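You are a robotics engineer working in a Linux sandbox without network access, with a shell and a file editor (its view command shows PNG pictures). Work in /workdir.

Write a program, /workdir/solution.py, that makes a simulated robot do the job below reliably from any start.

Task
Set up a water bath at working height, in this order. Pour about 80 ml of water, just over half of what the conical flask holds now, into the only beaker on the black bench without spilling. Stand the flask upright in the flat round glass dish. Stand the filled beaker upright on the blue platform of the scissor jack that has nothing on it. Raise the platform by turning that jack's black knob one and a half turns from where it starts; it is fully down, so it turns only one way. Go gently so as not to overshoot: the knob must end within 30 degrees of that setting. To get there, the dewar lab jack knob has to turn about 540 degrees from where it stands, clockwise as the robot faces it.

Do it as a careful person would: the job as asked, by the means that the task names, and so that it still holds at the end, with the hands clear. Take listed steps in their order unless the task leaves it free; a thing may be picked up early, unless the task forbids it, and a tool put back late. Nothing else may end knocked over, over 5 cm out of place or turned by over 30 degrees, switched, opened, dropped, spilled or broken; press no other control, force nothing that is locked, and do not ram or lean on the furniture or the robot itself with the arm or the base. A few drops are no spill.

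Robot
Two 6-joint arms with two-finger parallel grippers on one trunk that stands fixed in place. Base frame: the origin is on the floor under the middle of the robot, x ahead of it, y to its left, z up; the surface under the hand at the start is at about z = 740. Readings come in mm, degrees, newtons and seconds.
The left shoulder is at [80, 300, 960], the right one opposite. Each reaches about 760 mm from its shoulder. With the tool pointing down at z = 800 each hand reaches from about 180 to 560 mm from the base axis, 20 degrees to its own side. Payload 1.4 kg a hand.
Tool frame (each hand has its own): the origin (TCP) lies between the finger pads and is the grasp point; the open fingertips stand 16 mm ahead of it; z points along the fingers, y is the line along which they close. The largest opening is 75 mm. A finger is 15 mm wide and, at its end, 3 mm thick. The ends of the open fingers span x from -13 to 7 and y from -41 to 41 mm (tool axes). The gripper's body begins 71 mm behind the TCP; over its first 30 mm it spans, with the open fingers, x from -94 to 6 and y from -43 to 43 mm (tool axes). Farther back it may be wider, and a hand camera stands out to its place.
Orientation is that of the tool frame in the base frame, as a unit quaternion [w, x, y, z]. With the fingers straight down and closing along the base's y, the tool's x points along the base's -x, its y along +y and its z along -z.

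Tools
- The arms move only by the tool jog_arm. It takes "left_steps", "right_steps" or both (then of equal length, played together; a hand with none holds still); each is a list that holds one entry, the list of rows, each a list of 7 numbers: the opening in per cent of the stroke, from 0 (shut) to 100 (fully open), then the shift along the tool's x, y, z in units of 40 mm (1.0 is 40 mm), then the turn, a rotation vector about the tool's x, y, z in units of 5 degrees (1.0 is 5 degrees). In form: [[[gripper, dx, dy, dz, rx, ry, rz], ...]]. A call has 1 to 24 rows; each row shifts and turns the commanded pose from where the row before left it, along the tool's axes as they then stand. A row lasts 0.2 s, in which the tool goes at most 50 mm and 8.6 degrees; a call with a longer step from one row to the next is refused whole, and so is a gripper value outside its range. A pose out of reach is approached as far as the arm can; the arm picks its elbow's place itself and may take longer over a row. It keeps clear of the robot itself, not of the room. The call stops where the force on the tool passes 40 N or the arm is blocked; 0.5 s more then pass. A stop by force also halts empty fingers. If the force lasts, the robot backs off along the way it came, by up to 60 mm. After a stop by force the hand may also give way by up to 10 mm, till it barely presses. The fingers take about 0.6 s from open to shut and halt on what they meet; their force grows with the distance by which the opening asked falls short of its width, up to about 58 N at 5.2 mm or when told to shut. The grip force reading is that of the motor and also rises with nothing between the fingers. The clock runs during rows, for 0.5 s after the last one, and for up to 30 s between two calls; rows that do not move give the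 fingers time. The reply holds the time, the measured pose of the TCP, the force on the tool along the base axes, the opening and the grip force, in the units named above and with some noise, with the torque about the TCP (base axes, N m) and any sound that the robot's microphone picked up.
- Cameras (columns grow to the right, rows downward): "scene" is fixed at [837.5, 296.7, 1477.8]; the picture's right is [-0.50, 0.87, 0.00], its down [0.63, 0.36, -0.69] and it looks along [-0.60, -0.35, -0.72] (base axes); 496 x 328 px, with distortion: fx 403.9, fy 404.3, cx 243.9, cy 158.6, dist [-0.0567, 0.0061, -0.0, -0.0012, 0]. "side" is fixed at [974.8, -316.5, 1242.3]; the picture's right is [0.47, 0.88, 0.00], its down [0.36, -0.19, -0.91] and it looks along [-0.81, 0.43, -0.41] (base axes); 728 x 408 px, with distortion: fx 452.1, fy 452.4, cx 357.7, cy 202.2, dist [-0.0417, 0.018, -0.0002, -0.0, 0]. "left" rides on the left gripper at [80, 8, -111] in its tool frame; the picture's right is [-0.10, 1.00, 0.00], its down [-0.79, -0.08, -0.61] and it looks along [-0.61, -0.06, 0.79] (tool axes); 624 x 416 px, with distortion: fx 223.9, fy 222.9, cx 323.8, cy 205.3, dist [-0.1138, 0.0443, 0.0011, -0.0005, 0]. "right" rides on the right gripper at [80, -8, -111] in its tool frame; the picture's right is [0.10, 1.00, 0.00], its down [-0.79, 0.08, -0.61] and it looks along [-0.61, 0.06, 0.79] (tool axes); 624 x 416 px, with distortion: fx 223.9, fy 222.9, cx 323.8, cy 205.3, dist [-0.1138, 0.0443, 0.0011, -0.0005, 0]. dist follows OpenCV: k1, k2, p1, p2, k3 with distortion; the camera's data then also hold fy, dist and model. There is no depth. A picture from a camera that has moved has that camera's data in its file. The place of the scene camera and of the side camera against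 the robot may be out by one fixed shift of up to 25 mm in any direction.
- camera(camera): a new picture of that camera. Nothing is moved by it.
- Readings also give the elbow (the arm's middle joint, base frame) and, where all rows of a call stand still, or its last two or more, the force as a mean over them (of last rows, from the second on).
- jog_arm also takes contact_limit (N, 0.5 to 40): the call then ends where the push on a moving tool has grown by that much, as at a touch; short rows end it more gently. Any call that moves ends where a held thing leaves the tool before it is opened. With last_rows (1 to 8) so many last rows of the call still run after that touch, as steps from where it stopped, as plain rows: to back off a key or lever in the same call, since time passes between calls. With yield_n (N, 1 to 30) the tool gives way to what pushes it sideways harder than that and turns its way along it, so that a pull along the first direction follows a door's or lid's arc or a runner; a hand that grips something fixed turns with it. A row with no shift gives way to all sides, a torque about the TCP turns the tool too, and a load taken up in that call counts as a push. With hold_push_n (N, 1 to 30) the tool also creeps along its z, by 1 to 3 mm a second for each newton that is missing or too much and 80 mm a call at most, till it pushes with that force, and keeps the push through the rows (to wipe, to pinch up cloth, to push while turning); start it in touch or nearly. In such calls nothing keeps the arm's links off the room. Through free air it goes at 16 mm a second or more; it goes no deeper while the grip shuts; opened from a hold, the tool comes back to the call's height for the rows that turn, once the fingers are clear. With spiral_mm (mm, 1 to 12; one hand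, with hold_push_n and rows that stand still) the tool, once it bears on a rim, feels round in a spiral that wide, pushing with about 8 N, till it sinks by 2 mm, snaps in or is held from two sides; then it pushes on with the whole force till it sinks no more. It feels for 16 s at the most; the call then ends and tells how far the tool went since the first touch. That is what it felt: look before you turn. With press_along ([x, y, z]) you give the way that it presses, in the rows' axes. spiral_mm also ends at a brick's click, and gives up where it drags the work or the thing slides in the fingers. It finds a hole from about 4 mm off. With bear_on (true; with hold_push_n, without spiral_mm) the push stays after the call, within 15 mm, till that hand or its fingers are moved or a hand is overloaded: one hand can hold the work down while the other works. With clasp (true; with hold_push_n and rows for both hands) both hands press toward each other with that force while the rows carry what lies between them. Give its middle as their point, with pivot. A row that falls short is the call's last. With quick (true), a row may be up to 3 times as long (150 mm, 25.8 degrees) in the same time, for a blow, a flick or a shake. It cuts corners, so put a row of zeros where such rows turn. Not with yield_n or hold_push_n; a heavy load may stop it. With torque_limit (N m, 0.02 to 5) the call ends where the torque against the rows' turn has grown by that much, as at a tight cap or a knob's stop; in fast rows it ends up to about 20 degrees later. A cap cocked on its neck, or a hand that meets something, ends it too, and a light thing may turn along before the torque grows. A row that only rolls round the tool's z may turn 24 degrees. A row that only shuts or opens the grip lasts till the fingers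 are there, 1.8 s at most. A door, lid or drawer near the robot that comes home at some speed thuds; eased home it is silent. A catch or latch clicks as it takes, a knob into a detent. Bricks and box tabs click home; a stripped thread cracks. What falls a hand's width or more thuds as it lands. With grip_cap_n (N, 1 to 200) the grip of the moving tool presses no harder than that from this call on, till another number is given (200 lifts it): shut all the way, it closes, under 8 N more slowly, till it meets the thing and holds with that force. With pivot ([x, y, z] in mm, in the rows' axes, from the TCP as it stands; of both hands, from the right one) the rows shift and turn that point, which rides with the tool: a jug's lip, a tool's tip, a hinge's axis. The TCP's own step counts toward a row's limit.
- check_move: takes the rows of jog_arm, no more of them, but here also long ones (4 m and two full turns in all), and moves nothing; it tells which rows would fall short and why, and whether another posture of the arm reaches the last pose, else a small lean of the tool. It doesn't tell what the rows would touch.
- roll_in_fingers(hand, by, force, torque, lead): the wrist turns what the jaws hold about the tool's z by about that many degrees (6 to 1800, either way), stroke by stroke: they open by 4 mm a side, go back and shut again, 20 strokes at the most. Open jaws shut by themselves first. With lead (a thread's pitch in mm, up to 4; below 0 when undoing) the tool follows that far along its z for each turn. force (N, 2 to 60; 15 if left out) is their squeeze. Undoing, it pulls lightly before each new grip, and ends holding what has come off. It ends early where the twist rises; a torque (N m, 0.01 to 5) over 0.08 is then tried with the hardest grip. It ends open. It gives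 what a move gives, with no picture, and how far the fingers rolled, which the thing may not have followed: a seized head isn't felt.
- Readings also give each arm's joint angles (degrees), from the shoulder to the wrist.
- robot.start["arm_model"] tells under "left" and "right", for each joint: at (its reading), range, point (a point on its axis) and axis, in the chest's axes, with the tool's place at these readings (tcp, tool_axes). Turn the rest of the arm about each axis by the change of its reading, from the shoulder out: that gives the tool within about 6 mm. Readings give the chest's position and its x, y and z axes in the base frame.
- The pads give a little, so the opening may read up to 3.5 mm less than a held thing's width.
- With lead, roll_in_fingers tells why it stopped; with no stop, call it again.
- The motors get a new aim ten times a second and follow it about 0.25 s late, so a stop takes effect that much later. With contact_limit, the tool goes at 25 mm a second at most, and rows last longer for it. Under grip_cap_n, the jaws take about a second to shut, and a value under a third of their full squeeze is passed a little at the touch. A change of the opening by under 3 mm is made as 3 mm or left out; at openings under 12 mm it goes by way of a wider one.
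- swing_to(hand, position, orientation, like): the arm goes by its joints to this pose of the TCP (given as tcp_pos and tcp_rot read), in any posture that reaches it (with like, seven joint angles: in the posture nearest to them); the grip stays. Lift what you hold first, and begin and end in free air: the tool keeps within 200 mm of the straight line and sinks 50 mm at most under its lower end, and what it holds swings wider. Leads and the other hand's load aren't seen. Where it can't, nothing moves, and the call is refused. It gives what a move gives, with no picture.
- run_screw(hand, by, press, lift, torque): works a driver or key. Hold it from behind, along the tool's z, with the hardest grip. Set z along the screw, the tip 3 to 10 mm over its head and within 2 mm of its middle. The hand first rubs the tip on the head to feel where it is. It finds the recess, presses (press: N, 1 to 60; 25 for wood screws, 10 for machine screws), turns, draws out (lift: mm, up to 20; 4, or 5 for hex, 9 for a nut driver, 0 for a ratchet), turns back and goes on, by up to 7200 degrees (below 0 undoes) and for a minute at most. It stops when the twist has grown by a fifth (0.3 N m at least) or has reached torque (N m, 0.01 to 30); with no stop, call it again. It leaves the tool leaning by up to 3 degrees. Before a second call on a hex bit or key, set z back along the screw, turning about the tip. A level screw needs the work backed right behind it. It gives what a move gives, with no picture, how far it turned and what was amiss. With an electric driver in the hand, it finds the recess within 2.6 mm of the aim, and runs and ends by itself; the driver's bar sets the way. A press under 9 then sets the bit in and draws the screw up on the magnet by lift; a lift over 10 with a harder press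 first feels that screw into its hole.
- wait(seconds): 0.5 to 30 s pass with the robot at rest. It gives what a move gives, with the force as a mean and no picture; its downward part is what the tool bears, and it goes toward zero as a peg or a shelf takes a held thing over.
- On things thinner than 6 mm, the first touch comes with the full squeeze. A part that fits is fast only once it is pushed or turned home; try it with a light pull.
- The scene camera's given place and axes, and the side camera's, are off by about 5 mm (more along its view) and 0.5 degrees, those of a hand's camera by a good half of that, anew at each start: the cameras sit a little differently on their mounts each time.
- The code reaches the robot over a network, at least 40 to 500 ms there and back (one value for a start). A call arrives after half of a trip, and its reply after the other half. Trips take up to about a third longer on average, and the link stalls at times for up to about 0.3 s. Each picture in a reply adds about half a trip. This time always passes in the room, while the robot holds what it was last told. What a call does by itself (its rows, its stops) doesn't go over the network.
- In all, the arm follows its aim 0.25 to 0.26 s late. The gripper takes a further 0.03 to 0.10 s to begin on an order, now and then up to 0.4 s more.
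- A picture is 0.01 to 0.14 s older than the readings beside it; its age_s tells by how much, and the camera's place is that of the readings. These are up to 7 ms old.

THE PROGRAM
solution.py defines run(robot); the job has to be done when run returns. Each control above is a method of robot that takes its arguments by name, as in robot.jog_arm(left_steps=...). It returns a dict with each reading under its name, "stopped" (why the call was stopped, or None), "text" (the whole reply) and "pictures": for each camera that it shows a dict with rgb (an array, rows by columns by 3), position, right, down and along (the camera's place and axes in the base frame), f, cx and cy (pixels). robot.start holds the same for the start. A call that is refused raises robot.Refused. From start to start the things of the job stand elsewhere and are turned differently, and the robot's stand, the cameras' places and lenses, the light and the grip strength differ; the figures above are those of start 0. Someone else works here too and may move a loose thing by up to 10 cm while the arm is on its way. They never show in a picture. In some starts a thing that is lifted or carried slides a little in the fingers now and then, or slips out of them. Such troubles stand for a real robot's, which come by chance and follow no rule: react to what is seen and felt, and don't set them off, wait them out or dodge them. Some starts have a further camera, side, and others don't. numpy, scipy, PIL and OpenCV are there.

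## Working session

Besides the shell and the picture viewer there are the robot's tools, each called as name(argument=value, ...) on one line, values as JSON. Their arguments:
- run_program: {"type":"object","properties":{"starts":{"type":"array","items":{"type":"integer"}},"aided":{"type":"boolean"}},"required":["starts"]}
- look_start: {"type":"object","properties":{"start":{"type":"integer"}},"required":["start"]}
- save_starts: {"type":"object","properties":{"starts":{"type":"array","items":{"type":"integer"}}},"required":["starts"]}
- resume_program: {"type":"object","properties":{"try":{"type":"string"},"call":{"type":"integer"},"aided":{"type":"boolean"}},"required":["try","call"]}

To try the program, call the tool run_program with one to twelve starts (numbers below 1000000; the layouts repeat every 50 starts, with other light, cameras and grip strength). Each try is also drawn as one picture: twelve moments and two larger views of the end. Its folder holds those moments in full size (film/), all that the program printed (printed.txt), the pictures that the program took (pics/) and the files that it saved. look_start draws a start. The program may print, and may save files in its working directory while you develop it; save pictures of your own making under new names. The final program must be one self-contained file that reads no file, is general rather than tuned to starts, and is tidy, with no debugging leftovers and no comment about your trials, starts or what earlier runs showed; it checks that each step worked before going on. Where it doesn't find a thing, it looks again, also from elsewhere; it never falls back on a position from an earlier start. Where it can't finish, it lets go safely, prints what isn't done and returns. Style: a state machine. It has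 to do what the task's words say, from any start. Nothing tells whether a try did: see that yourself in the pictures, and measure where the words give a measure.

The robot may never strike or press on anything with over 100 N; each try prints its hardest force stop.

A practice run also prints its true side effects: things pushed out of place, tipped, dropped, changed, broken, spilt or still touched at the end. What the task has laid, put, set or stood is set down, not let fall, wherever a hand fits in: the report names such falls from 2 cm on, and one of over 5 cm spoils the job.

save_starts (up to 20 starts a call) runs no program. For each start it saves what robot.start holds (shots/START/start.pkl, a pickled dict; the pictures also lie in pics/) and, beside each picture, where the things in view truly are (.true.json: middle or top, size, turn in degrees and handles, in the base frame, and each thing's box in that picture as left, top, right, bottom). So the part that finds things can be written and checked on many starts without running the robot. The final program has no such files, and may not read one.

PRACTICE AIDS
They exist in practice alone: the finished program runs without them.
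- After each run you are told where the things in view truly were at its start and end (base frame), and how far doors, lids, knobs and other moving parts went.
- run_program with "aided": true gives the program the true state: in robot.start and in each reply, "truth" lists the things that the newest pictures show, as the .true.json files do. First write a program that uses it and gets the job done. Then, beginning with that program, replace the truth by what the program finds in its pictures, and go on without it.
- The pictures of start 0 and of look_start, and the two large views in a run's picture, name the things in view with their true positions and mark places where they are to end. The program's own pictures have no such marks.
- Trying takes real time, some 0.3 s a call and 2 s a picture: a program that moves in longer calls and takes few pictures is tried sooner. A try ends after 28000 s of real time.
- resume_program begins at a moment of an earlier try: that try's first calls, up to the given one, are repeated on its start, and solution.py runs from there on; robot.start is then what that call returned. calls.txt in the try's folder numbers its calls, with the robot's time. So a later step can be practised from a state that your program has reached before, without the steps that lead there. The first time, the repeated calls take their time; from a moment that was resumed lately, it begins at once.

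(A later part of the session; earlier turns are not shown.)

View /workdir/start0/pics/000_side.png

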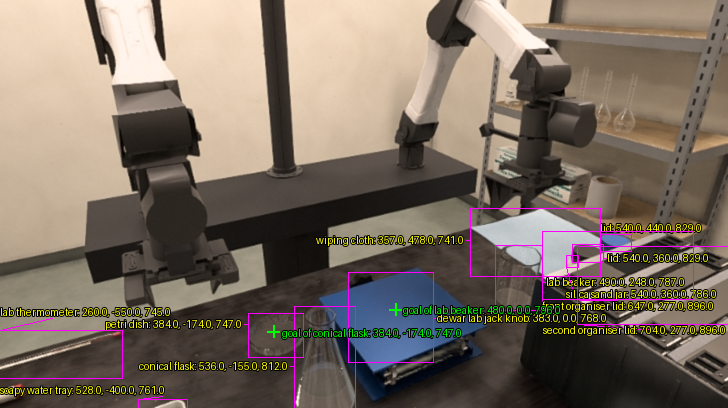

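run_program(starts=[236,237,238,239,240,241,242,243,244,245,246,247], aided=false)

```text
start 236: the program ran to its end; ended at 628 s after 434 calls; force stops 0; side effects: none; picture: runs/058_start236/film.png
truly, at the start (base frame, mm): conical flask middle [545.0, -232.0, 812.0], turned -170.0 degrees; lab beaker middle [388.0, 228.0, 787.0], turned -163.0 degrees; petri dish middle [361.0, -258.0, 747.0], turned -71.0 degrees; dewar lab jack top top [530.0, 0.0, 796.0], turned -90.0 degrees; dewar lab jack knob middle [433.0, 0.0, 768.0], turned to -0.0 degrees (shut 0.0, open 5040.0); lid middle [590.0, 360.0, 829.0], turned -90.0 degrees; silica sand jar middle [590.0, 360.0, 786.0], turned -90.0 degrees; wiping cloth middle [407.0, 478.0, 741.0], its own corners [[284.0, 604.0, 741.0], [280.0, 365.0, 741.0], [521.0, 358.0, 741.0], [526.0, 597.0, 741.0]], 100% lying open; soapy water tray middle [578.0, -400.0, 761.0], turned -90.0 degrees; lid middle [590.0, 440.0, 829.0], turned -90.0 degrees; silica gel jar middle [590.0, 440.0, 786.0], turned -90.0 degrees; front organiser lid middle [697.0, 277.0, 896.0], turned to -0.0 degrees (shut 0.0, open 100.0); lab thermometer middle [310.0, -550.0, 745.0], turned -90.0 degrees; dewar lab jack thrust collar middle [440.0, 0.0, 768.0], slid to -0.0 (shut -2.0, open 70.0); marker pen middle [380.0, -600.0, 749.0], turned -90.0 degrees; dewar lab jack lower inner arm middle [486.0, 0.0, 764.0], turned to -0.0 degrees (shut -2.0, open 62.0)
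truly, at the end (base frame, mm): conical flask middle [363.0, -259.0, 824.0], turned -171.0 degrees; lab beaker middle [530.0, 0.0, 857.0], turned -144.0 degrees; petri dish middle [363.0, -259.0, 747.0], turned -74.0 degrees; dewar lab jack top top [530.0, 0.0, 809.0], turned -90.0 degrees; dewar lab jack knob middle [434.0, 0.0, 775.0], turned to 540.2 degrees (shut 0.0, open 5040.0); lid middle [590.0, 360.0, 829.0], turned -90.0 degrees; lid middle [590.0, 440.0, 829.0], turned -90.0 degrees; front organiser lid middle [697.0, 277.0, 896.0], turned to -0.0 degrees (shut 0.0, open 100.0); silica sand jar middle [590.0, 360.0, 786.0], turned -90.0 degrees; soapy water tray middle [578.0, -400.0, 761.0], turned -90.0 degrees; silica gel jar middle [590.0, 440.0, 786.0], turned -90.0 degrees; wiping cloth middle [407.0, 478.0, 741.0], its own corners [[284.0, 604.0, 741.0], [280.0, 365.0, 741.0], [521.0, 358.0, 741.0], [526.0, 597.0, 741.0]], 100% lying open; slit foam collar middle [765.0, -386.0, 907.0]; second organiser lid middle [754.0, 277.0, 896.0], turned to -0.0 degrees (shut 0.0, open 100.0); foam pad middle [762.0, -384.0, 882.0]; lab thermometer middle [310.0, -550.0, 745.0], turned -90.0 degrees
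truly, parts that move: dewar lab jack knob turns from 0 (shut) to 5040 (open) degrees: -0 at the start, -0 to 540.2 on the way, 540.2 at the end; front organiser lid turns from 0 (shut) to 100 (open) degrees: -0 at the start, -0 to -0 on the way, -0 at the end; dewar lab jack thrust collar slides from -2 (shut) to 70 (open) mm: -0 at the start, -0 to 6.8 on the way, 6.8 at the end; dewar lab jack lower inner arm turns from -2 (shut) to 62 (open) degrees: -0 at the start, -0 to 2.4 on the way, 2.4 at the end; second organiser lid turns from 0 (shut) to 100 (open) degrees: -0 at the start, -0 to -0 on the way, -0 at the end; dewar lab jack platform slides from 0 (shut) to 126 (open) mm: -0 at the start, -0 to 13.5 on the way, 13.5 at the end; dewar lab jack upper outer arm turns from -2 (shut) to 62 (open) degrees: -0 at the start, -0 to 4.9 on the way, 4.9 at the end; dewar lab jack lower outer arm turns from -2 (shut) to 62 (open) degrees: -0 at the start, -0 to 4.9 on the way, 4.9 at the end

start 237: the program ran to its end; ended at 698 s after 481 calls; force stops 0; side effects: none; picture: runs/058_start237/film.png
truly, at the start (base frame, mm): conical flask middle [502.0, -302.0, 812.0], turned 21.0 degrees; lab beaker middle [385.0, 142.0, 787.0], turned 78.0 degrees; petri dish middle [275.0, -220.0, 747.0], turned -74.0 degrees; dewar lab jack top top [480.0, -50.0, 796.0], turned -90.0 degrees; dewar lab jack knob middle [383.0, -50.0, 768.0], turned to -0.0 degrees (shut 0.0, open 5040.0); lab thermometer middle [260.0, -600.0, 745.0], turned -90.0 degrees; lid middle [540.0, 310.0, 829.0], turned -90.0 degrees; marker pen middle [330.0, -650.0, 749.0], turned -90.0 degrees; lid middle [540.0, 390.0, 829.0], turned -90.0 degrees; silica sand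 jar middle [540.0, 310.0, 786.0], turned -90.0 degrees; silica gel jar middle [540.0, 390.0, 786.0], turned -90.0 degrees; wiping cloth middle [357.0, 428.0, 741.0], its own corners [[234.0, 554.0, 741.0], [230.0, 315.0, 741.0], [471.0, 308.0, 741.0], [476.0, 547.0, 741.0]], 100% lying open; front organiser lid middle [647.0, 227.0, 896.0], turned to -0.0 degrees (shut 0.0, open 100.0); soapy water tray middle [528.0, -450.0, 761.0], turned -90.0 degrees; second organiser lid middle [704.0, 227.0, 896.0], turned to -0.0 degrees (shut 0.0, open 100.0); water jug middle [335.0, -895.0, 845.0], turned -140.0 degrees
truly, at the end (base frame, mm): conical flask middle [279.0, -219.0, 824.0], turned 12.0 degrees; lab beaker middle [480.0, -54.0, 857.0], turned 103.0 degrees; petri dish middle [279.0, -219.0, 747.0], turned -75.0 degrees; dewar lab jack top top [478.0, -50.0, 809.0], turned -90.0 degrees; dewar lab jack knob middle [382.0, -50.0, 775.0], turned to 539.3 degrees (shut 0.0, open 5040.0); lid middle [540.0, 390.0, 829.0], turned -90.0 degrees; lid middle [540.0, 310.0, 829.0], turned -90.0 degrees; front organiser lid middle [647.0, 227.0, 896.0], turned to -0.0 degrees (shut 0.0, open 100.0); silica gel jar middle [540.0, 390.0, 786.0], turned -90.0 degrees; silica sand jar middle [540.0, 310.0, 786.0], turned -90.0 degrees; wiping cloth middle [357.0, 428.0, 741.0], its own corners [[234.0, 554.0, 741.0], [230.0, 315.0, 741.0], [471.0, 308.0, 741.0], [476.0, 547.0, 741.0]], 100% lying open; slit foam collar middle [715.0, -436.0, 907.0]; second organiser lid middle [704.0, 227.0, 896.0], turned to -0.0 degrees (shut 0.0, open 100.0); soapy water tray middle [528.0, -450.0, 761.0], turned -90.0 degrees; foam pad middle [712.0, -434.0, 882.0]; ultrasonic cleaner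 lid middle [712.0, -446.0, 867.0], turned to -0.0 degrees (shut 0.0, open 100.0)
truly, parts that move: dewar lab jack knob turns from 0 (shut) to 5040 (open) degrees: -0 at the start, -0 to 539.3 on the way, 539.3 at the end; front organiser lid turns from 0 (shut) to 100 (open) degrees: -0 at the start, -0 to -0 on the way, -0 at the end; second organiser lid turns from 0 (shut) to 100 (open) degrees: -0 at the start, -0 to -0 on the way, -0 at the end; dewar lab jack platform slides from 0 (shut) to 126 (open) mm: -0 at the start, -0 to 13.5 on the way, 13.5 at the end; dewar lab jack upper inner arm turns from -2 (shut) to 62 (open) degrees: -0 at the start, -0 to 4.8 on the way, 4.8 at the end; dewar lab jack thrust collar slides from -2 (shut) to 70 (open) mm: -0 at the start, -0 to 6.8 on the way, 6.8 at the end; dewar lab jack lower inner arm turns from -2 (shut) to 62 (open) degrees: -0 at the start, -0 to 2.4 on the way, 2.4 at the end; dewar lab jack upper outer arm turns from -2 (shut) to 62 (open) degrees: -0 at the start, -0 to 4.8 on the way, 4.8 at the end

start 238: the program ran to its end; ended at 1058 s after 648 calls; force stops 0; side effects: none; picture: runs/058_start238/film.png
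truly, at the start (base frame, mm): conical flask middle [606.0, -218.0, 812.0], turned 97.0 degrees; lab beaker middle [443.0, 261.0, 787.0], turned 137.0 degrees; petri dish middle [315.0, -207.0, 747.0], turned -89.0 degrees; dewar lab jack top top [530.0, 0.0, 796.0], turned -90.0 degrees; dewar lab jack knob middle [433.0, 0.0, 768.0], turned to -0.0 degrees (shut 0.0, open 5040.0); lid middle [590.0, 360.0, 829.0], turned -90.0 degrees; silica sand jar middle [590.0, 360.0, 786.0], turned -90.0 degrees; wiping cloth middle [407.0, 478.0, 741.0], its own corners [[284.0, 604.0, 741.0], [280.0, 365.0, 741.0], [521.0, 358.0, 741.0], [526.0, 597.0, 741.0]], 100% lying open; lid middle [590.0, 440.0, 829.0], turned -90.0 degrees; soapy water tray middle [578.0, -400.0, 761.0], turned -90.0 degrees; silica gel jar middle [590.0, 440.0, 786.0], turned -90.0 degrees; front organiser lid middle [697.0, 277.0, 896.0], turned to -0.0 degrees (shut 0.0, open 100.0); lab thermometer middle [310.0, -550.0, 745.0], turned -90.0 degrees; dewar lab jack thrust collar middle [440.0, 0.0, 768.0], slid to -0.0 (shut -2.0, open 70.0); marker pen middle [380.0, -600.0, 749.0], turned -90.0 degrees; dewar lab jack lower inner arm middle [486.0, 0.0, 764.0], turned to -0.0 degrees (shut -2.0, open 62.0)
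truly, at the end (base frame, mm): conical flask middle [319.0, -215.0, 824.0], turned 66.0 degrees; lab beaker middle [528.0, -2.0, 857.0], turned 135.0 degrees; petri dish middle [319.0, -215.0, 747.0], turned -92.0 degrees; dewar lab jack top top [528.0, 0.0, 809.0], turned -90.0 degrees; dewar lab jack knob middle [432.0, 0.0, 775.0], turned to 537.9 degrees (shut 0.0, open 5040.0); lid middle [590.0, 360.0, 829.0], turned -90.0 degrees; lid middle [590.0, 440.0, 829.0], turned -90.0 degrees; front organiser lid middle [697.0, 277.0, 896.0], turned to -0.0 degrees (shut 0.0, open 100.0); silica sand jar middle [590.0, 360.0, 786.0], turned -90.0 degrees; silica gel jar middle [590.0, 440.0, 786.0], turned -90.0 degrees; wiping cloth middle [407.0, 478.0, 741.0], its own corners [[284.0, 604.0, 741.0], [280.0, 365.0, 741.0], [521.0, 358.0, 741.0], [526.0, 597.0, 741.0]], 100% lying open; soapy water tray middle [578.0, -400.0, 761.0], turned -90.0 degrees; second organiser lid middle [754.0, 277.0, 896.0], turned to -0.0 degrees (shut 0.0, open 100.0); slit foam collar middle [765.0, -386.0, 907.0]; foam pad middle [762.0, -384.0, 882.0]; ultrasonic cleaner lid middle [762.0, -396.0, 867.0], turned to -0.0 degrees (shut 0.0, open 100.0)
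truly, parts that move: dewar lab jack knob turns from 0 (shut) to 5040 (open) degrees: -0 at the start, -0 to 537.9 on the way, 537.9 at the end; front organiser lid turns from 0 (shut) to 100 (open) degrees: -0 at the start, -0 to -0 on the way, -0 at the end; dewar lab jack thrust collar slides from -2 (shut) to 70 (open) mm: -0 at the start, -0 to 6.8 on the way, 6.8 at the end; dewar lab jack lower inner arm turns from -2 (shut) to 62 (open) degrees: -0 at the start, -0 to 2.4 on the way, 2.4 at the end; second organiser lid turns from 0 (shut) to 100 (open) degrees: -0 at the start, -0 to -0 on the way, -0 at the end; dewar lab jack platform slides from 0 (shut) to 126 (open) mm: -0 at the start, -0 to 13.4 on the way, 13.4 at the end; dewar lab jack upper outer arm turns from -2 (shut) to 62 (open) degrees: -0 at the start, -0 to 4.8 on the way, 4.8 at the end; dewar lab jack lower outer arm turns from -2 (shut) to 62 (open) degrees: -0 at the start, -0 to 4.8 on the way, 4.8 at the end
Trouble: the flask does not sit in the dish

start 239: the program ran to its end; ended at 902 s after 573 calls; force stops 0; side effects: beaker a tipped; picture: runs/058_start239/film.png
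truly, at the start (base frame, mm): conical flask middle [527.0, -269.0, 812.0], turned -59.0 degrees; lab beaker middle [328.0, 82.0, 787.0], turned 160.0 degrees; petri dish middle [407.0, -271.0, 747.0], turned 83.0 degrees; dewar lab jack top top [480.0, -50.0, 796.0], turned -90.0 degrees; dewar lab jack knob middle [383.0, -50.0, 768.0], turned to -0.0 degrees (shut 0.0, open 5040.0); lid middle [540.0, 310.0, 829.0], turned -90.0 degrees; lid middle [540.0, 390.0, 829.0], turned -90.0 degrees; silica sand jar middle [540.0, 310.0, 786.0], turned -90.0 degrees; wiping cloth middle [357.0, 428.0, 741.0], its own corners [[234.0, 554.0, 741.0], [230.0, 315.0, 741.0], [471.0, 308.0, 741.0], [476.0, 547.0, 741.0]], 100% lying open; silica gel jar middle [540.0, 390.0, 786.0], turned -90.0 degrees; soapy water tray middle [528.0, -450.0, 761.0], turned -90.0 degrees; front organiser lid middle [647.0, 227.0, 896.0], turned to -0.0 degrees (shut 0.0, open 100.0); dewar lab jack thrust collar middle [390.0, -50.0, 768.0], slid to -0.0 (shut -2.0, open 70.0); dewar lab jack upper inner arm middle [448.0, -50.0, 779.0], turned to -0.0 degrees (shut -2.0, open 62.0); dewar lab jack platform middle [480.0, -50.0, 793.0], slid to -0.0 (shut 0.0, open 126.0); dewar lab jack lower inner arm middle [436.0, -50.0, 764.0], turned to -0.0 degrees (shut -2.0, open 62.0)
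truly, at the end (base frame, mm): conical flask middle [651.0, -232.0, 813.0], turned -36.0 degrees; lab beaker middle [673.0, 492.0, 37.0], turned 27.0 degrees; petri dish middle [407.0, -271.0, 747.0], turned 83.0 degrees; dewar lab jack top top [480.0, -50.0, 796.0], turned -90.0 degrees; dewar lab jack knob middle [383.0, -50.0, 768.0], turned to -0.0 degrees (shut 0.0, open 5040.0); lid middle [540.0, 310.0, 829.0], turned -90.0 degrees; lid middle [540.0, 390.0, 829.0], turned -90.0 degrees; front organiser lid middle [647.0, 227.0, 896.0], turned to -0.0 degrees (shut 0.0, open 100.0); silica sand jar middle [540.0, 310.0, 786.0], turned -90.0 degrees; silica gel jar middle [540.0, 390.0, 786.0], turned -90.0 degrees; soapy water tray middle [528.0, -450.0, 761.0], turned -90.0 degrees; slit foam collar middle [715.0, -436.0, 907.0]; foam pad middle [712.0, -434.0, 882.0]; wiping cloth middle [357.0, 428.0, 741.0], its own corners [[234.0, 554.0, 741.0], [230.0, 315.0, 741.0], [471.0, 308.0, 741.0], [476.0, 547.0, 741.0]], 100% lying open; ultrasonic cleaner lid middle [712.0, -446.0, 867.0], turned to -0.0 degrees (shut 0.0, open 100.0); second organiser lid middle [704.0, 227.0, 896.0], turned to -0.0 degrees (shut 0.0, open 100.0)
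truly, parts that move: dewar lab jack knob turns from 0 (shut) to 5040 (open) degrees: -0 at the start, -0 to -0 on the way, -0 at the end; front organiser lid turns from 0 (shut) to 100 (open) degrees: -0 at the start, -0 to -0 on the way, -0 at the end; dewar lab jack thrust collar slides from -2 (shut) to 70 (open) mm: -0 at the start, -0 to -0 on the way, -0 at the end; dewar lab jack upper inner arm turns from -2 (shut) to 62 (open) degrees: -0 at the start, -0 to -0 on the way, -0 at the end; dewar lab jack platform slides from 0 (shut) to 126 (open) mm: -0 at the start, -0 to -0 on the way, -0 at the end; dewar lab jack lower inner arm turns from -2 (shut) to 62 (open) degrees: -0 at the start, -0 to -0 on the way, -0 at the end; dewar lab jack upper outer arm turns from -2 (shut) to 62 (open) degrees: -0 at the start, -0 to -0 on the way, -0 at the end; dewar lab jack lower outer arm turns from -2 (shut) to 62 (open) degrees: -0 at the start, -0 to -0 on the way, -0 at the end
Trouble: the right arm was stopped: stopped in row 3 (right hand): the arm was blocked; the commanded pose is now the measured one
Trouble: the right arm was stopped: stopped in row 3 (right hand): the arm was blocked; the commanded pose is now the measured one
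Trouble: not found: the flask
Trouble: not found: the flask
Trouble: not found: the flask
Trouble: not found: the flask
Trouble: not found: the flask
Trouble: not found: the flask
Trouble: not found: the flask
Trouble: not found: the flask
Not done: pouring 80 ml into the beaker
Not done: standing the flask in the dish
Not done: standing the beaker on the jack
Not done: turning the knob

start 240: the program ran to its end; ended at 647 s after 459 calls; force stops 0; side effects: none; picture: runs/058_start240/film.png
truly, at the start (base frame, mm): conical flask middle [506.0, -237.0, 812.0], turned -154.0 degrees; lab beaker middle [275.0, 112.0, 787.0], turned -79.0 degrees; petri dish middle [363.0, -352.0, 747.0], turned -105.0 degrees; dewar lab jack top top [480.0, -50.0, 796.0], turned -90.0 degrees; dewar lab jack knob middle [383.0, -50.0, 768.0], turned to -0.0 degrees (shut 0.0, open 5040.0); lid middle [540.0, 310.0, 829.0], turned -90.0 degrees; lid middle [540.0, 390.0, 829.0], turned -90.0 degrees; silica sand jar middle [540.0, 310.0, 786.0], turned -90.0 degrees; silica gel jar middle [540.0, 390.0, 786.0], turned -90.0 degrees; wiping cloth middle [357.0, 428.0, 741.0], its own corners [[234.0, 554.0, 741.0], [230.0, 315.0, 741.0], [471.0, 308.0, 741.0], [476.0, 547.0, 741.0]], 100% lying open; soapy water tray middle [528.0, -450.0, 761.0], turned -90.0 degrees; front organiser lid middle [647.0, 227.0, 896.0], turned to -0.0 degrees (shut 0.0, open 100.0); dewar lab jack thrust collar middle [390.0, -50.0, 768.0], slid to -0.0 (shut -2.0, open 70.0); dewar lab jack upper inner arm middle [448.0, -50.0, 779.0], turned to -0.0 degrees (shut -2.0, open 62.0); dewar lab jack platform middle [480.0, -50.0, 793.0], slid to -0.0 (shut 0.0, open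 126.0); dewar lab jack lower inner arm middle [436.0, -50.0, 764.0], turned to -0.0 degrees (shut -2.0, open 62.0)
truly, at the end (base frame, mm): conical flask middle [365.0, -356.0, 824.0], turned -169.0 degrees; lab beaker middle [481.0, -53.0, 857.0], turned -26.0 degrees; petri dish middle [365.0, -356.0, 747.0], turned -107.0 degrees; dewar lab jack top top [479.0, -50.0, 809.0], turned -90.0 degrees; dewar lab jack knob middle [383.0, -50.0, 775.0], turned to 538.2 degrees (shut 0.0, open 5040.0); lid middle [540.0, 310.0, 829.0], turned -90.0 degrees; lid middle [540.0, 390.0, 829.0], turned -90.0 degrees; front organiser lid middle [647.0, 227.0, 896.0], turned to -0.0 degrees (shut 0.0, open 100.0); silica sand jar middle [540.0, 310.0, 786.0], turned -90.0 degrees; silica gel jar middle [540.0, 390.0, 786.0], turned -90.0 degrees; wiping cloth middle [357.0, 428.0, 741.0], its own corners [[234.0, 554.0, 741.0], [230.0, 315.0, 741.0], [471.0, 308.0, 741.0], [476.0, 547.0, 741.0]], 100% lying open; second organiser lid middle [704.0, 227.0, 896.0], turned to -0.0 degrees (shut 0.0, open 100.0); slit foam collar middle [715.0, -436.0, 907.0]; soapy water tray middle [528.0, -450.0, 761.0], turned -90.0 degrees; foam pad middle [712.0, -434.0, 882.0]; ultrasonic cleaner lid middle [712.0, -446.0, 867.0], turned to -0.0 degrees (shut 0.0, open 100.0)
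truly, parts that move: dewar lab jack knob turns from 0 (shut) to 5040 (open) degrees: -0 at the start, -0 to 538.2 on the way, 538.2 at the end; front organiser lid turns from 0 (shut) to 100 (open) degrees: -0 at the start, -0 to -0 on the way, -0 at the end; dewar lab jack thrust collar slides from -2 (shut) to 70 (open) mm: -0 at the start, -0 to -0 on the way, -0 at the end; dewar lab jack upper inner arm turns from -2 (shut) to 62 (open) degrees: -0 at the start, -0 to 4.8 on the way, 4.8 at the end; dewar lab jack platform slides from 0 (shut) to 126 (open) mm: -0 at the start, -0 to 13.5 on the way, 13.5 at the end; dewar lab jack lower inner arm turns from -2 (shut) to 62 (open) degrees: -0 at the start, -0 to 2.4 on the way, 2.4 at the end; second organiser lid turns from 0 (shut) to 100 (open) degrees: -0 at the start, -0 to -0 on the way, -0 at the end; dewar lab jack upper outer arm turns from -2 (shut) to 62 (open) degrees: -0 at the start, -0 to 4.8 on the way, 4.8 at the end

start 241: the program ran to its end; ended at 626 s after 447 calls; force stops 0; side effects: none; picture: runs/058_start241/film.png
truly, at the start (base frame, mm): conical flask middle [566.0, -227.0, 812.0], turned 63.0 degrees; lab beaker middle [412.0, 246.0, 787.0], turned -83.0 degrees; petri dish middle [332.0, -288.0, 747.0], turned 56.0 degrees; dewar lab jack top top [530.0, 0.0, 796.0], turned -90.0 degrees; dewar lab jack knob middle [433.0, 0.0, 768.0], turned to -0.0 degrees (shut 0.0, open 5040.0); lid middle [590.0, 360.0, 829.0], turned -90.0 degrees; silica sand jar middle [590.0, 360.0, 786.0], turned -90.0 degrees; wiping cloth middle [407.0, 478.0, 741.0], its own corners [[284.0, 604.0, 741.0], [280.0, 365.0, 741.0], [521.0, 358.0, 741.0], [526.0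, 597.0, 741.0]], 100% lying open; lid middle [590.0, 440.0, 829.0], turned -90.0 degrees; soapy water tray middle [578.0, -400.0, 761.0], turned -90.0 degrees; silica gel jar middle [590.0, 440.0, 786.0], turned -90.0 degrees; front organiser lid middle [697.0, 277.0, 896.0], turned to -0.0 degrees (shut 0.0, open 100.0); lab thermometer middle [310.0, -550.0, 745.0], turned -90.0 degrees; dewar lab jack thrust collar middle [440.0, 0.0, 768.0], slid to -0.0 (shut -2.0, open 70.0); marker pen middle [380.0, -600.0, 749.0], turned -90.0 degrees; dewar lab jack lower inner arm middle [486.0, 0.0, 764.0], turned to -0.0 degrees (shut -2.0, open 62.0)
truly, at the end (base frame, mm): conical flask middle [335.0, -289.0, 824.0], turned 30.0 degrees; lab beaker middle [531.0, 1.0, 857.0], turned -68.0 degrees; petri dish middle [336.0, -289.0, 747.0], turned 56.0 degrees; dewar lab jack top top [531.0, 0.0, 809.0], turned -90.0 degrees; dewar lab jack knob middle [435.0, 0.0, 775.0], turned to 538.6 degrees (shut 0.0, open 5040.0); lid middle [590.0, 360.0, 829.0], turned -90.0 degrees; lid middle [590.0, 440.0, 829.0], turned -90.0 degrees; front organiser lid middle [697.0, 277.0, 896.0], turned to -0.0 degrees (shut 0.0, open 100.0); silica sand jar middle [590.0, 360.0, 786.0], turned -90.0 degrees; silica gel jar middle [590.0, 440.0, 786.0], turned -90.0 degrees; wiping cloth middle [407.0, 478.0, 741.0], its own corners [[284.0, 604.0, 741.0], [280.0, 365.0, 741.0], [521.0, 358.0, 741.0], [526.0, 597.0, 741.0]], 100% lying open; soapy water tray middle [578.0, -400.0, 761.0], turned -90.0 degrees; slit foam collar middle [765.0, -386.0, 907.0]; second organiser lid middle [754.0, 277.0, 896.0], turned to -0.0 degrees (shut 0.0, open 100.0); foam pad middle [762.0, -384.0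, 882.0]; lab thermometer middle [310.0, -550.0, 745.0], turned -90.0 degrees
truly, parts that move: dewar lab jack knob turns from 0 (shut) to 5040 (open) degrees: -0 at the start, -0 to 538.6 on the way, 538.6 at the end; front organiser lid turns from 0 (shut) to 100 (open) degrees: -0 at the start, -0 to -0 on the way, -0 at the end; dewar lab jack thrust collar slides from -2 (shut) to 70 (open) mm: -0 at the start, -0 to 6.8 on the way, 6.8 at the end; dewar lab jack lower inner arm turns from -2 (shut) to 62 (open) degrees: -0 at the start, -0 to 2.4 on the way, 2.4 at the end; second organiser lid turns from 0 (shut) to 100 (open) degrees: -0 at the start, -0 to -0 on the way, -0 at the end; dewar lab jack platform slides from 0 (shut) to 126 (open) mm: -0 at the start, -0 to 13.5 on the way, 13.5 at the end; dewar lab jack upper outer arm turns from -2 (shut) to 62 (open) degrees: -0 at the start, -0 to 4.8 on the way, 4.8 at the end; dewar lab jack lower outer arm turns from -2 (shut) to 62 (open) degrees: -0 at the start, -0 to 4.8 on the way, 4.8 at the end

start 242: the program ran to its end; ended at 680 s after 467 calls; force stops 0; side effects: none; picture: runs/058_start242/film.png
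truly, at the start (base frame, mm): conical flask middle [604.0, -164.0, 812.0], turned -83.0 degrees; lab beaker middle [427.0, 249.0, 787.0], turned 68.0 degrees; petri dish middle [442.0, -182.0, 747.0], turned 5.0 degrees; dewar lab jack top top [580.0, 50.0, 796.0], turned -90.0 degrees; dewar lab jack knob middle [483.0, 50.0, 768.0], turned to -0.0 degrees (shut 0.0, open 5040.0); lab thermometer middle [360.0, -500.0, 745.0], turned -90.0 degrees; lid middle [640.0, 410.0, 829.0], turned -90.0 degrees; soapy water tray middle [628.0, -350.0, 761.0], turned -90.0 degrees; wiping cloth middle [457.0, 528.0, 741.0], its own corners [[334.0, 654.0, 741.0], [330.0, 415.0, 741.0], [571.0, 408.0, 741.0], [576.0, 647.0, 741.0]], 100% lying open; silica sand jar middle [640.0, 410.0, 786.0], turned -90.0 degrees; marker pen middle [430.0, -550.0, 749.0], turned -90.0 degrees; dewar lab jack thrust collar middle [490.0, 50.0, 768.0], slid to -0.0 (shut -2.0, open 70.0); lid middle [640.0, 490.0, 829.0], turned -90.0 degrees; dewar lab jack lower inner arm middle [536.0, 50.0, 764.0], turned to -0.0 degrees (shut -2.0, open 62.0); dewar lab jack upper inner arm middle [548.0, 50.0, 779.0], turned to -0.0 degrees (shut -2.0, open 62.0); silica gel jar middle [640.0, 490.0, 786.0], turned -90.0 degrees
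truly, at the end (base frame, mm): conical flask middle [442.0, -182.0, 824.0], turned -67.0 degrees; lab beaker middle [578.0, 46.0, 857.0], turned 79.0 degrees; petri dish middle [443.0, -182.0, 747.0], turned 5.0 degrees; dewar lab jack top top [577.0, 50.0, 809.0], turned -90.0 degrees; dewar lab jack knob middle [481.0, 50.0, 775.0], turned to 538.4 degrees (shut 0.0, open 5040.0); lid middle [640.0, 410.0, 829.0], turned -90.0 degrees; lid middle [640.0, 490.0, 829.0], turned -90.0 degrees; front organiser lid middle [747.0, 327.0, 896.0], turned to -0.0 degrees (shut 0.0, open 100.0); silica sand jar middle [640.0, 410.0, 786.0], turned -90.0 degrees; lab thermometer middle [360.0, -500.0, 745.0], turned -90.0 degrees; wiping cloth middle [457.0, 528.0, 741.0], its own corners [[334.0, 654.0, 741.0], [330.0, 415.0, 741.0], [571.0, 408.0, 741.0], [576.0, 647.0, 741.0]], 100% lying open; marker pen middle [430.0, -550.0, 749.0], turned -90.0 degrees; soapy water tray middle [628.0, -350.0, 761.0], turned -90.0 degrees; silica gel jar middle [640.0, 490.0, 786.0], turned -90.0 degrees; second organiser lid middle [804.0, 327.0, 896.0], turned to -0.0 degrees (shut 0.0, open 100.0); dewar lab jack thrust collar middle [488.0, 50.0, 775.0], slid to 6.8 (shut -2.0, open 70.0)
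truly, parts that move: dewar lab jack knob turns from 0 (shut) to 5040 (open) degrees: -0 at the start, -0 to 538.4 on the way, 538.4 at the end; dewar lab jack thrust collar slides from -2 (shut) to 70 (open) mm: -0 at the start, -0 to 6.8 on the way, 6.8 at the end; dewar lab jack lower inner arm turns from -2 (shut) to 62 (open) degrees: -0 at the start, -0 to 2.4 on the way, 2.4 at the end; dewar lab jack upper inner arm turns from -2 (shut) to 62 (open) degrees: -0 at the start, -0 to 4.8 on the way, 4.8 at the end; dewar lab jack platform slides from 0 (shut) to 126 (open) mm: -0 at the start, -0 to 13.5 on the way, 13.5 at the end; dewar lab jack upper outer arm turns from -2 (shut) to 62 (open) degrees: -0 at the start, -0 to 4.8 on the way, 4.8 at the end; dewar lab jack lower outer arm turns from -2 (shut) to 62 (open) degrees: -0 at the start, -0 to 4.8 on the way, 4.8 at the end; front organiser lid turns from 0 (shut) to 100 (open) degrees: -0 at the start, -0 to -0 on the way, -0 at the end

start 243: the program ran to its end; ended at 603 s after 456 calls; force stops 0; side effects: none; picture: runs/058_start243/film.png
truly, at the start (base frame, mm): conical flask middle [595.0, -235.0, 812.0], turned -91.0 degrees; lab beaker middle [427.0, 254.0, 787.0], turned -60.0 degrees; petri dish middle [454.0, -231.0, 747.0], turned 53.0 degrees; dewar lab jack top top [530.0, 0.0, 796.0], turned -90.0 degrees; dewar lab jack knob middle [433.0, 0.0, 768.0], turned to -0.0 degrees (shut 0.0, open 5040.0); lid middle [590.0, 360.0, 829.0], turned -90.0 degrees; wiping cloth middle [407.0, 478.0, 741.0], its own corners [[284.0, 604.0, 741.0], [280.0, 365.0, 741.0], [521.0, 358.0, 741.0], [526.0, 597.0, 741.0]], 100% lying open; silica sand jar middle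 [590.0, 360.0, 786.0], turned -90.0 degrees; soapy water tray middle [578.0, -400.0, 761.0], turned -90.0 degrees; lid middle [590.0, 440.0, 829.0], turned -90.0 degrees; silica gel jar middle [590.0, 440.0, 786.0], turned -90.0 degrees; lab thermometer middle [310.0, -550.0, 745.0], turned -90.0 degrees; front organiser lid middle [697.0, 277.0, 896.0], turned to -0.0 degrees (shut 0.0, open 100.0); dewar lab jack thrust collar middle [440.0, 0.0, 768.0], slid to -0.0 (shut -2.0, open 70.0); marker pen middle [380.0, -600.0, 749.0], turned -90.0 degrees; dewar lab jack upper inner arm middle [498.0, 0.0, 779.0], turned to -0.0 degrees (shut -2.0, open 62.0)
truly, at the end (base frame, mm): conical flask middle [454.0, -231.0, 824.0], turned -68.0 degrees; lab beaker middle [531.0, -1.0, 857.0], turned -54.0 degrees; petri dish middle [454.0, -232.0, 747.0], turned 49.0 degrees; dewar lab jack top top [529.0, 0.0, 809.0], turned -90.0 degrees; dewar lab jack knob middle [433.0, 0.0, 775.0], turned to 539.0 degrees (shut 0.0, open 5040.0); lid middle [590.0, 360.0, 829.0], turned -90.0 degrees; lid middle [590.0, 440.0, 829.0], turned -90.0 degrees; front organiser lid middle [697.0, 277.0, 896.0], turned to -0.0 degrees (shut 0.0, open 100.0); silica sand jar middle [590.0, 360.0, 786.0], turned -90.0 degrees; silica gel jar middle [590.0, 440.0, 786.0], turned -90.0 degrees; wiping cloth middle [407.0, 478.0, 741.0], its own corners [[284.0, 604.0, 741.0], [280.0, 365.0, 741.0], [521.0, 358.0, 741.0], [526.0, 597.0, 741.0]], 100% lying open; soapy water tray middle [578.0, -400.0, 761.0], turned -90.0 degrees; slit foam collar middle [765.0, -386.0, 907.0]; second organiser lid middle [754.0, 277.0, 896.0], turned to -0.0 degrees (shut 0.0, open 100.0); foam pad middle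 [762.0, -384.0, 882.0]; ultrasonic cleaner lid middle [762.0, -396.0, 867.0], turned to -0.0 degrees (shut 0.0, open 100.0)
truly, parts that move: dewar lab jack knob turns from 0 (shut) to 5040 (open) degrees: -0 at the start, -0 to 539 on the way, 539 at the end; front organiser lid turns from 0 (shut) to 100 (open) degrees: -0 at the start, -0 to -0 on the way, -0 at the end; dewar lab jack thrust collar slides from -2 (shut) to 70 (open) mm: -0 at the start, -0 to 6.8 on the way, 6.8 at the end; dewar lab jack upper inner arm turns from -2 (shut) to 62 (open) degrees: -0 at the start, -0 to 4.8 on the way, 4.8 at the end; second organiser lid turns from 0 (shut) to 100 (open) degrees: -0 at the start, -0 to -0 on the way, -0 at the end; dewar lab jack platform slides from 0 (shut) to 126 (open) mm: -0 at the start, -0 to 13.5 on the way, 13.5 at the end; dewar lab jack lower inner arm turns from -2 (shut) to 62 (open) degrees: -0 at the start, -0 to 2.4 on the way, 2.4 at the end; dewar lab jack upper outer arm turns from -2 (shut) to 62 (open) degrees: -0 at the start, -0 to 4.8 on the way, 4.8 at the end

start 244: the program ran to its end; ended at 772 s after 461 calls; force stops 0; side effects: none; picture: runs/058_start244/film.png
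truly, at the start (base frame, mm): conical flask middle [594.0, -172.0, 812.0], turned 32.0 degrees; lab beaker middle [350.0, 127.0, 787.0], turned -179.0 degrees; petri dish middle [360.0, -243.0, 747.0], turned -110.0 degrees; dewar lab jack top top [530.0, 0.0, 796.0], turned -90.0 degrees; dewar lab jack knob middle [433.0, 0.0, 768.0], turned to -0.0 degrees (shut 0.0, open 5040.0); lid middle [590.0, 360.0, 829.0], turned -90.0 degrees; silica sand jar middle [590.0, 360.0, 786.0], turned -90.0 degrees; wiping cloth middle [407.0, 478.0, 741.0], its own corners [[284.0, 604.0, 741.0], [280.0, 365.0, 741.0], [521.0, 358.0, 741.0], [526.0, 597.0, 741.0]], 100% lying open; lid middle [590.0, 440.0, 829.0], turned -90.0 degrees; soapy water tray middle [578.0, -400.0, 761.0], turned -90.0 degrees; silica gel jar middle [590.0, 440.0, 786.0], turned -90.0 degrees; front organiser lid middle [697.0, 277.0, 896.0], turned to -0.0 degrees (shut 0.0, open 100.0); lab thermometer middle [310.0, -550.0, 745.0], turned -90.0 degrees; marker pen middle [380.0, -600.0, 749.0], turned -90.0 degrees; dewar lab jack thrust collar middle [440.0, 0.0, 768.0], slid to -0.0 (shut -2.0, open 70.0); dewar lab jack lower inner arm middle [486.0, 0.0, 764.0], turned to -0.0 degrees (shut -2.0, open 62.0)
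truly, at the end (base frame, mm): conical flask middle [362.0, -243.0, 824.0], turned 25.0 degrees; lab beaker middle [537.0, -5.0, 857.0], turned -141.0 degrees; petri dish middle [363.0, -243.0, 747.0], turned -112.0 degrees; dewar lab jack top top [532.0, 0.0, 809.0], turned -90.0 degrees; dewar lab jack knob middle [436.0, -1.0, 775.0], turned to 538.5 degrees (shut 0.0, open 5040.0); lid middle [590.0, 360.0, 829.0], turned -90.0 degrees; lid middle [590.0, 440.0, 829.0], turned -90.0 degrees; front organiser lid middle [697.0, 277.0, 896.0], turned to -0.0 degrees (shut 0.0, open 100.0); wiping cloth middle [407.0, 478.0, 741.0], its own corners [[284.0, 604.0, 741.0], [280.0, 365.0, 741.0], [521.0, 358.0, 741.0], [526.0, 597.0, 741.0]], 100% lying open; soapy water tray middle [578.0, -400.0, 761.0], turned -90.0 degrees; second organiser lid middle [754.0, 277.0, 896.0], turned to -0.0 degrees (shut 0.0, open 100.0); slit foam collar middle [765.0, -386.0, 907.0]; foam pad middle [762.0, -384.0, 882.0]; ultrasonic cleaner lid middle [762.0, -396.0, 867.0], turned to -0.0 degrees (shut 0.0, open 100.0); lab thermometer middle [310.0, -550.0, 745.0], turned -90.0 degrees; marker pen middle [380.0, -600.0, 749.0], turned -90.0 degrees
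truly, parts that move: dewar lab jack knob turns from 0 (shut) to 5040 (open) degrees: -0 at the start, -0 to 538.5 on the way, 538.5 at the end; front organiser lid turns from 0 (shut) to 100 (open) degrees: -0 at the start, -0 to -0 on the way, -0 at the end; dewar lab jack thrust collar slides from -2 (shut) to 70 (open) mm: -0 at the start, -0 to 6.8 on the way, 6.8 at the end; dewar lab jack lower inner arm turns from -2 (shut) to 62 (open) degrees: -0 at the start, -0 to 2.4 on the way, 2.4 at the end; second organiser lid turns from 0 (shut) to 100 (open) degrees: -0 at the start, -0 to -0 on the way, -0 at the end; dewar lab jack platform slides from 0 (shut) to 126 (open) mm: -0 at the start, -0 to 13.5 on the way, 13.5 at the end; dewar lab jack upper outer arm turns from -2 (shut) to 62 (open) degrees: -0 at the start, -0 to 4.8 on the way, 4.8 at the end; dewar lab jack lower outer arm turns from -2 (shut) to 62 (open) degrees: -0 at the start, -0 to 4.8 on the way, 4.8 at the end

start 245: the program ran to its end; ended at 726 s after 447 calls; force stops 0; side effects: none; picture: runs/058_start245/film.png
truly, at the start (base frame, mm): conical flask middle [593.0, -260.0, 812.0], turned -117.0 degrees; lab beaker middle [363.0, 173.0, 787.0], turned -18.0 degrees; petri dish middle [338.0, -257.0, 747.0], turned 147.0 degrees; dewar lab jack top top [530.0, -50.0, 796.0], turned -90.0 degrees; dewar lab jack knob middle [433.0, -50.0, 768.0], turned to -0.0 degrees (shut 0.0, open 5040.0); wiping cloth middle [407.0, 428.0, 741.0], its own corners [[284.0, 554.0, 741.0], [280.0, 315.0, 741.0], [521.0, 308.0, 741.0], [526.0, 547.0, 741.0]], 100% lying open; lid middle [590.0, 310.0, 829.0], turned -90.0 degrees; lid middle [590.0, 390.0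, 829.0], turned -90.0 degrees; silica sand jar middle [590.0, 310.0, 786.0], turned -90.0 degrees; silica gel jar middle [590.0, 390.0, 786.0], turned -90.0 degrees; soapy water tray middle [578.0, -450.0, 761.0], turned -90.0 degrees; dewar lab jack thrust collar middle [440.0, -50.0, 768.0], slid to -0.0 (shut -2.0, open 70.0); dewar lab jack lower inner arm middle [486.0, -50.0, 764.0], turned to -0.0 degrees (shut -2.0, open 62.0); dewar lab jack platform middle [530.0, -50.0, 793.0], slid to -0.0 (shut 0.0, open 126.0); front organiser lid middle [697.0, 227.0, 896.0], turned to -0.0 degrees (shut 0.0, open 100.0); dewar lab jack middle [530.0, -50.0, 748.0], turned -90.0 degrees
truly, at the end (base frame, mm): conical flask middle [337.0, -256.0, 824.0], turned -132.0 degrees; lab beaker middle [529.0, -50.0, 857.0], turned 9.0 degrees; petri dish middle [337.0, -256.0, 747.0], turned 145.0 degrees; dewar lab jack top top [529.0, -50.0, 809.0], turned -90.0 degrees; dewar lab jack knob middle [433.0, -50.0, 775.0], turned to 538.6 degrees (shut 0.0, open 5040.0); lid middle [590.0, 310.0, 829.0], turned -90.0 degrees; lid middle [590.0, 390.0, 829.0], turned -90.0 degrees; wiping cloth middle [407.0, 428.0, 741.0], its own corners [[284.0, 554.0, 741.0], [280.0, 315.0, 741.0], [521.0, 308.0, 741.0], [526.0, 547.0, 741.0]], 100% lying open; silica sand jar middle [590.0, 310.0, 786.0], turned -90.0 degrees; front organiser lid middle [697.0, 227.0, 896.0], turned to -0.0 degrees (shut 0.0, open 100.0); soapy water tray middle [578.0, -450.0, 761.0], turned -90.0 degrees; slit foam collar middle [765.0, -436.0, 907.0]; second organiser lid middle [754.0, 227.0, 896.0], turned to -0.0 degrees (shut 0.0, open 100.0); foam pad middle [762.0, -434.0, 882.0]; ultrasonic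 cleaner lid middle [762.0, -446.0, 867.0], turned to -0.0 degrees (shut 0.0, open 100.0); dewar lab jack platform middle [529.0, -50.0, 807.0], slid to 13.5 (shut 0.0, open 126.0)
truly, parts that move: dewar lab jack knob turns from 0 (shut) to 5040 (open) degrees: -0 at the start, -0 to 538.6 on the way, 538.6 at the end; dewar lab jack thrust collar slides from -2 (shut) to 70 (open) mm: -0 at the start, -0 to 6.8 on the way, 6.8 at the end; dewar lab jack lower inner arm turns from -2 (shut) to 62 (open) degrees: -0 at the start, -0 to 2.4 on the way, 2.4 at the end; dewar lab jack platform slides from 0 (shut) to 126 (open) mm: -0 at the start, -0 to 13.5 on the way, 13.5 at the end; front organiser lid turns from 0 (shut) to 100 (open) degrees: -0 at the start, -0 to -0 on the way, -0 at the end; dewar lab jack upper outer arm turns from -2 (shut) to 62 (open) degrees: -0 at the start, -0 to 4.8 on the way, 4.8 at the end; dewar lab jack lower outer arm turns from -2 (shut) to 62 (open) degrees: -0 at the start, -0 to 4.8 on the way, 4.8 at the end; second organiser lid turns from 0 (shut) to 100 (open) degrees: -0 at the start, -0 to -0 on the way, -0 at the end

start 246: the program ran to its end; ended at 727 s after 486 calls; force stops 0; side effects: none; picture: runs/058_start246/film.png
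truly, at the start (base frame, mm): conical flask middle [604.0, -266.0, 812.0], turned 74.0 degrees; lab beaker middle [494.0, 260.0, 787.0], turned 11.0 degrees; petri dish middle [426.0, -239.0, 747.0], turned 58.0 degrees; dewar lab jack top top [580.0, -50.0, 796.0], turned -90.0 degrees; dewar lab jack knob middle [483.0, -50.0, 768.0], turned to -0.0 degrees (shut 0.0, open 5040.0); wiping cloth middle [457.0, 428.0, 741.0], its own corners [[334.0, 554.0, 741.0], [330.0, 315.0, 741.0], [571.0, 308.0, 741.0], [576.0, 547.0, 741.0]], 100% lying open; lid middle [640.0, 310.0, 829.0], turned -90.0 degrees; silica sand jar middle [640.0, 310.0, 786.0], turned -90.0 degrees; lid middle [640.0, 390.0, 829.0], turned -90.0 degrees; silica gel jar middle [640.0, 390.0, 786.0], turned -90.0 degrees; dewar lab jack thrust collar middle [490.0, -50.0, 768.0], slid to -0.0 (shut -2.0, open 70.0); soapy water tray middle [628.0, -450.0, 761.0], turned -90.0 degrees; dewar lab jack lower inner arm middle [536.0, -50.0, 764.0], turned to -0.0 degrees (shut -2.0, open 62.0); dewar lab jack upper inner arm middle [548.0, -50.0, 779.0], turned to -0.0 degrees (shut -2.0, open 62.0); dewar lab jack platform middle [580.0, -50.0, 793.0], slid to -0.0 (shut 0.0, open 126.0); lab thermometer middle [360.0, -600.0, 745.0], turned -90.0 degrees
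truly, at the end (base frame, mm): conical flask middle [426.0, -241.0, 824.0], turned 80.0 degrees; lab beaker middle [578.0, -50.0, 857.0], turned -19.0 degrees; petri dish middle [427.0, -240.0, 747.0], turned 56.0 degrees; dewar lab jack top top [580.0, -50.0, 809.0], turned -90.0 degrees; dewar lab jack knob middle [484.0, -50.0, 775.0], turned to 538.8 degrees (shut 0.0, open 5040.0); lid middle [640.0, 310.0, 829.0], turned -90.0 degrees; lid middle [640.0, 390.0, 829.0], turned -90.0 degrees; wiping cloth middle [457.0, 428.0, 741.0], its own corners [[334.0, 554.0, 741.0], [330.0, 315.0, 741.0], [571.0, 308.0, 741.0], [576.0, 547.0, 741.0]], 100% lying open; silica sand jar middle [640.0, 310.0, 786.0], turned -90.0 degrees; silica gel jar middle [640.0, 390.0, 786.0], turned -90.0 degrees; front organiser lid middle [747.0, 227.0, 896.0], turned to -0.0 degrees (shut 0.0, open 100.0); soapy water tray middle [628.0, -450.0, 761.0], turned -90.0 degrees; lab thermometer middle [360.0, -600.0, 745.0], turned -90.0 degrees; dewar lab jack thrust collar middle [491.0, -50.0, 775.0], slid to 6.8 (shut -2.0, open 70.0); dewar lab jack platform middle [580.0, -50.0, 807.0], slid to 13.5 (shut 0.0, open 126.0); slit foam collar middle [815.0, -436.0, 907.0]
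truly, parts that move: dewar lab jack knob turns from 0 (shut) to 5040 (open) degrees: -0 at the start, -0 to 538.8 on the way, 538.8 at the end; dewar lab jack thrust collar slides from -2 (shut) to 70 (open) mm: -0 at the start, -0 to 6.8 on the way, 6.8 at the end; dewar lab jack lower inner arm turns from -2 (shut) to 62 (open) degrees: -0 at the start, -0 to 2.4 on the way, 2.4 at the end; dewar lab jack upper inner arm turns from -2 (shut) to 62 (open) degrees: -0 at the start, -0 to 4.8 on the way, 4.8 at the end; dewar lab jack platform slides from 0 (shut) to 126 (open) mm: -0 at the start, -0 to 13.5 on the way, 13.5 at the end; front organiser lid turns from 0 (shut) to 100 (open) degrees: -0 at the start, -0 to -0 on the way, -0 at the end; dewar lab jack upper outer arm turns from -2 (shut) to 62 (open) degrees: -0 at the start, -0 to 4.8 on the way, 4.8 at the end; dewar lab jack lower outer arm turns from -2 (shut) to 62 (open) degrees: -0 at the start, -0 to 4.8 on the way, 4.8 at the end

start 247: the program ran to its end; ended at 840 s after 457 calls; force stops 0; side effects: none; picture: runs/058_start247/film.png
truly, at the start (base frame, mm): conical flask middle [568.0, -197.0, 812.0], turned -14.0 degrees; lab beaker middle [430.0, 174.0, 787.0], turned -22.0 degrees; petri dish middle [329.0, -298.0, 747.0], turned -38.0 degrees; dewar lab jack top top [530.0, 0.0, 796.0], turned -90.0 degrees; dewar lab jack knob middle [433.0, 0.0, 768.0], turned to -0.0 degrees (shut 0.0, open 5040.0); lid middle [590.0, 360.0, 829.0], turned -90.0 degrees; silica sand jar middle [590.0, 360.0, 786.0], turned -90.0 degrees; wiping cloth middle [407.0, 478.0, 741.0], its own corners [[284.0, 604.0, 741.0], [280.0, 365.0, 741.0], [521.0, 358.0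, 741.0], [526.0, 597.0, 741.0]], 100% lying open; lid middle [590.0, 440.0, 829.0], turned -90.0 degrees; soapy water tray middle [578.0, -400.0, 761.0], turned -90.0 degrees; silica gel jar middle [590.0, 440.0, 786.0], turned -90.0 degrees; front organiser lid middle [697.0, 277.0, 896.0], turned to -0.0 degrees (shut 0.0, open 100.0); lab thermometer middle [310.0, -550.0, 745.0], turned -90.0 degrees; dewar lab jack thrust collar middle [440.0, 0.0, 768.0], slid to -0.0 (shut -2.0, open 70.0); marker pen middle [380.0, -600.0, 749.0], turned -90.0 degrees; dewar lab jack lower inner arm middle [486.0, 0.0, 764.0], turned to -0.0 degrees (shut -2.0, open 62.0)
truly, at the end (base frame, mm): conical flask middle [330.0, -299.0, 824.0], turned -45.0 degrees; lab beaker middle [528.0, -1.0, 857.0], turned -5.0 degrees; petri dish middle [330.0, -299.0, 747.0], turned -39.0 degrees; dewar lab jack top top [529.0, 0.0, 809.0], turned -90.0 degrees; dewar lab jack knob middle [433.0, 0.0, 775.0], turned to 540.0 degrees (shut 0.0, open 5040.0); lid middle [590.0, 360.0, 829.0], turned -90.0 degrees; lid middle [590.0, 440.0, 829.0], turned -90.0 degrees; front organiser lid middle [697.0, 277.0, 896.0], turned to -0.0 degrees (shut 0.0, open 100.0); silica sand jar middle [590.0, 360.0, 786.0], turned -90.0 degrees; silica gel jar middle [590.0, 440.0, 786.0], turned -90.0 degrees; wiping cloth middle [407.0, 478.0, 741.0], its own corners [[284.0, 604.0, 741.0], [280.0, 365.0, 741.0], [521.0, 358.0, 741.0], [526.0, 597.0, 741.0]], 100% lying open; soapy water tray middle [578.0, -400.0, 761.0], turned -90.0 degrees; second organiser lid middle [754.0, 277.0, 896.0], turned to -0.0 degrees (shut 0.0, open 100.0); slit foam collar middle [765.0, -386.0, 907.0]; foam pad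 middle [762.0, -384.0, 882.0]; lab thermometer middle [310.0, -550.0, 745.0], turned -90.0 degrees
truly, parts that move: dewar lab jack knob turns from 0 (shut) to 5040 (open) degrees: -0 at the start, -0 to 540 on the way, 540 at the end; front organiser lid turns from 0 (shut) to 100 (open) degrees: -0 at the start, -0 to -0 on the way, -0 at the end; dewar lab jack thrust collar slides from -2 (shut) to 70 (open) mm: -0 at the start, -0 to 6.8 on the way, 6.8 at the end; dewar lab jack lower inner arm turns from -2 (shut) to 62 (open) degrees: -0 at the start, -0 to 2.4 on the way, 2.4 at the end; second organiser lid turns from 0 (shut) to 100 (open) degrees: -0 at the start, -0 to -0 on the way, -0 at the end; dewar lab jack platform slides from 0 (shut) to 126 (open) mm: -0 at the start, -0 to 13.5 on the way, 13.5 at the end; dewar lab jack upper outer arm turns from -2 (shut) to 62 (open) degrees: -0 at the start, -0 to 4.8 on the way, 4.8 at the end; dewar lab jack lower outer arm turns from -2 (shut) to 62 (open) degrees: -0 at the start, -0 to 4.8 on the way, 4.8 at the end
```

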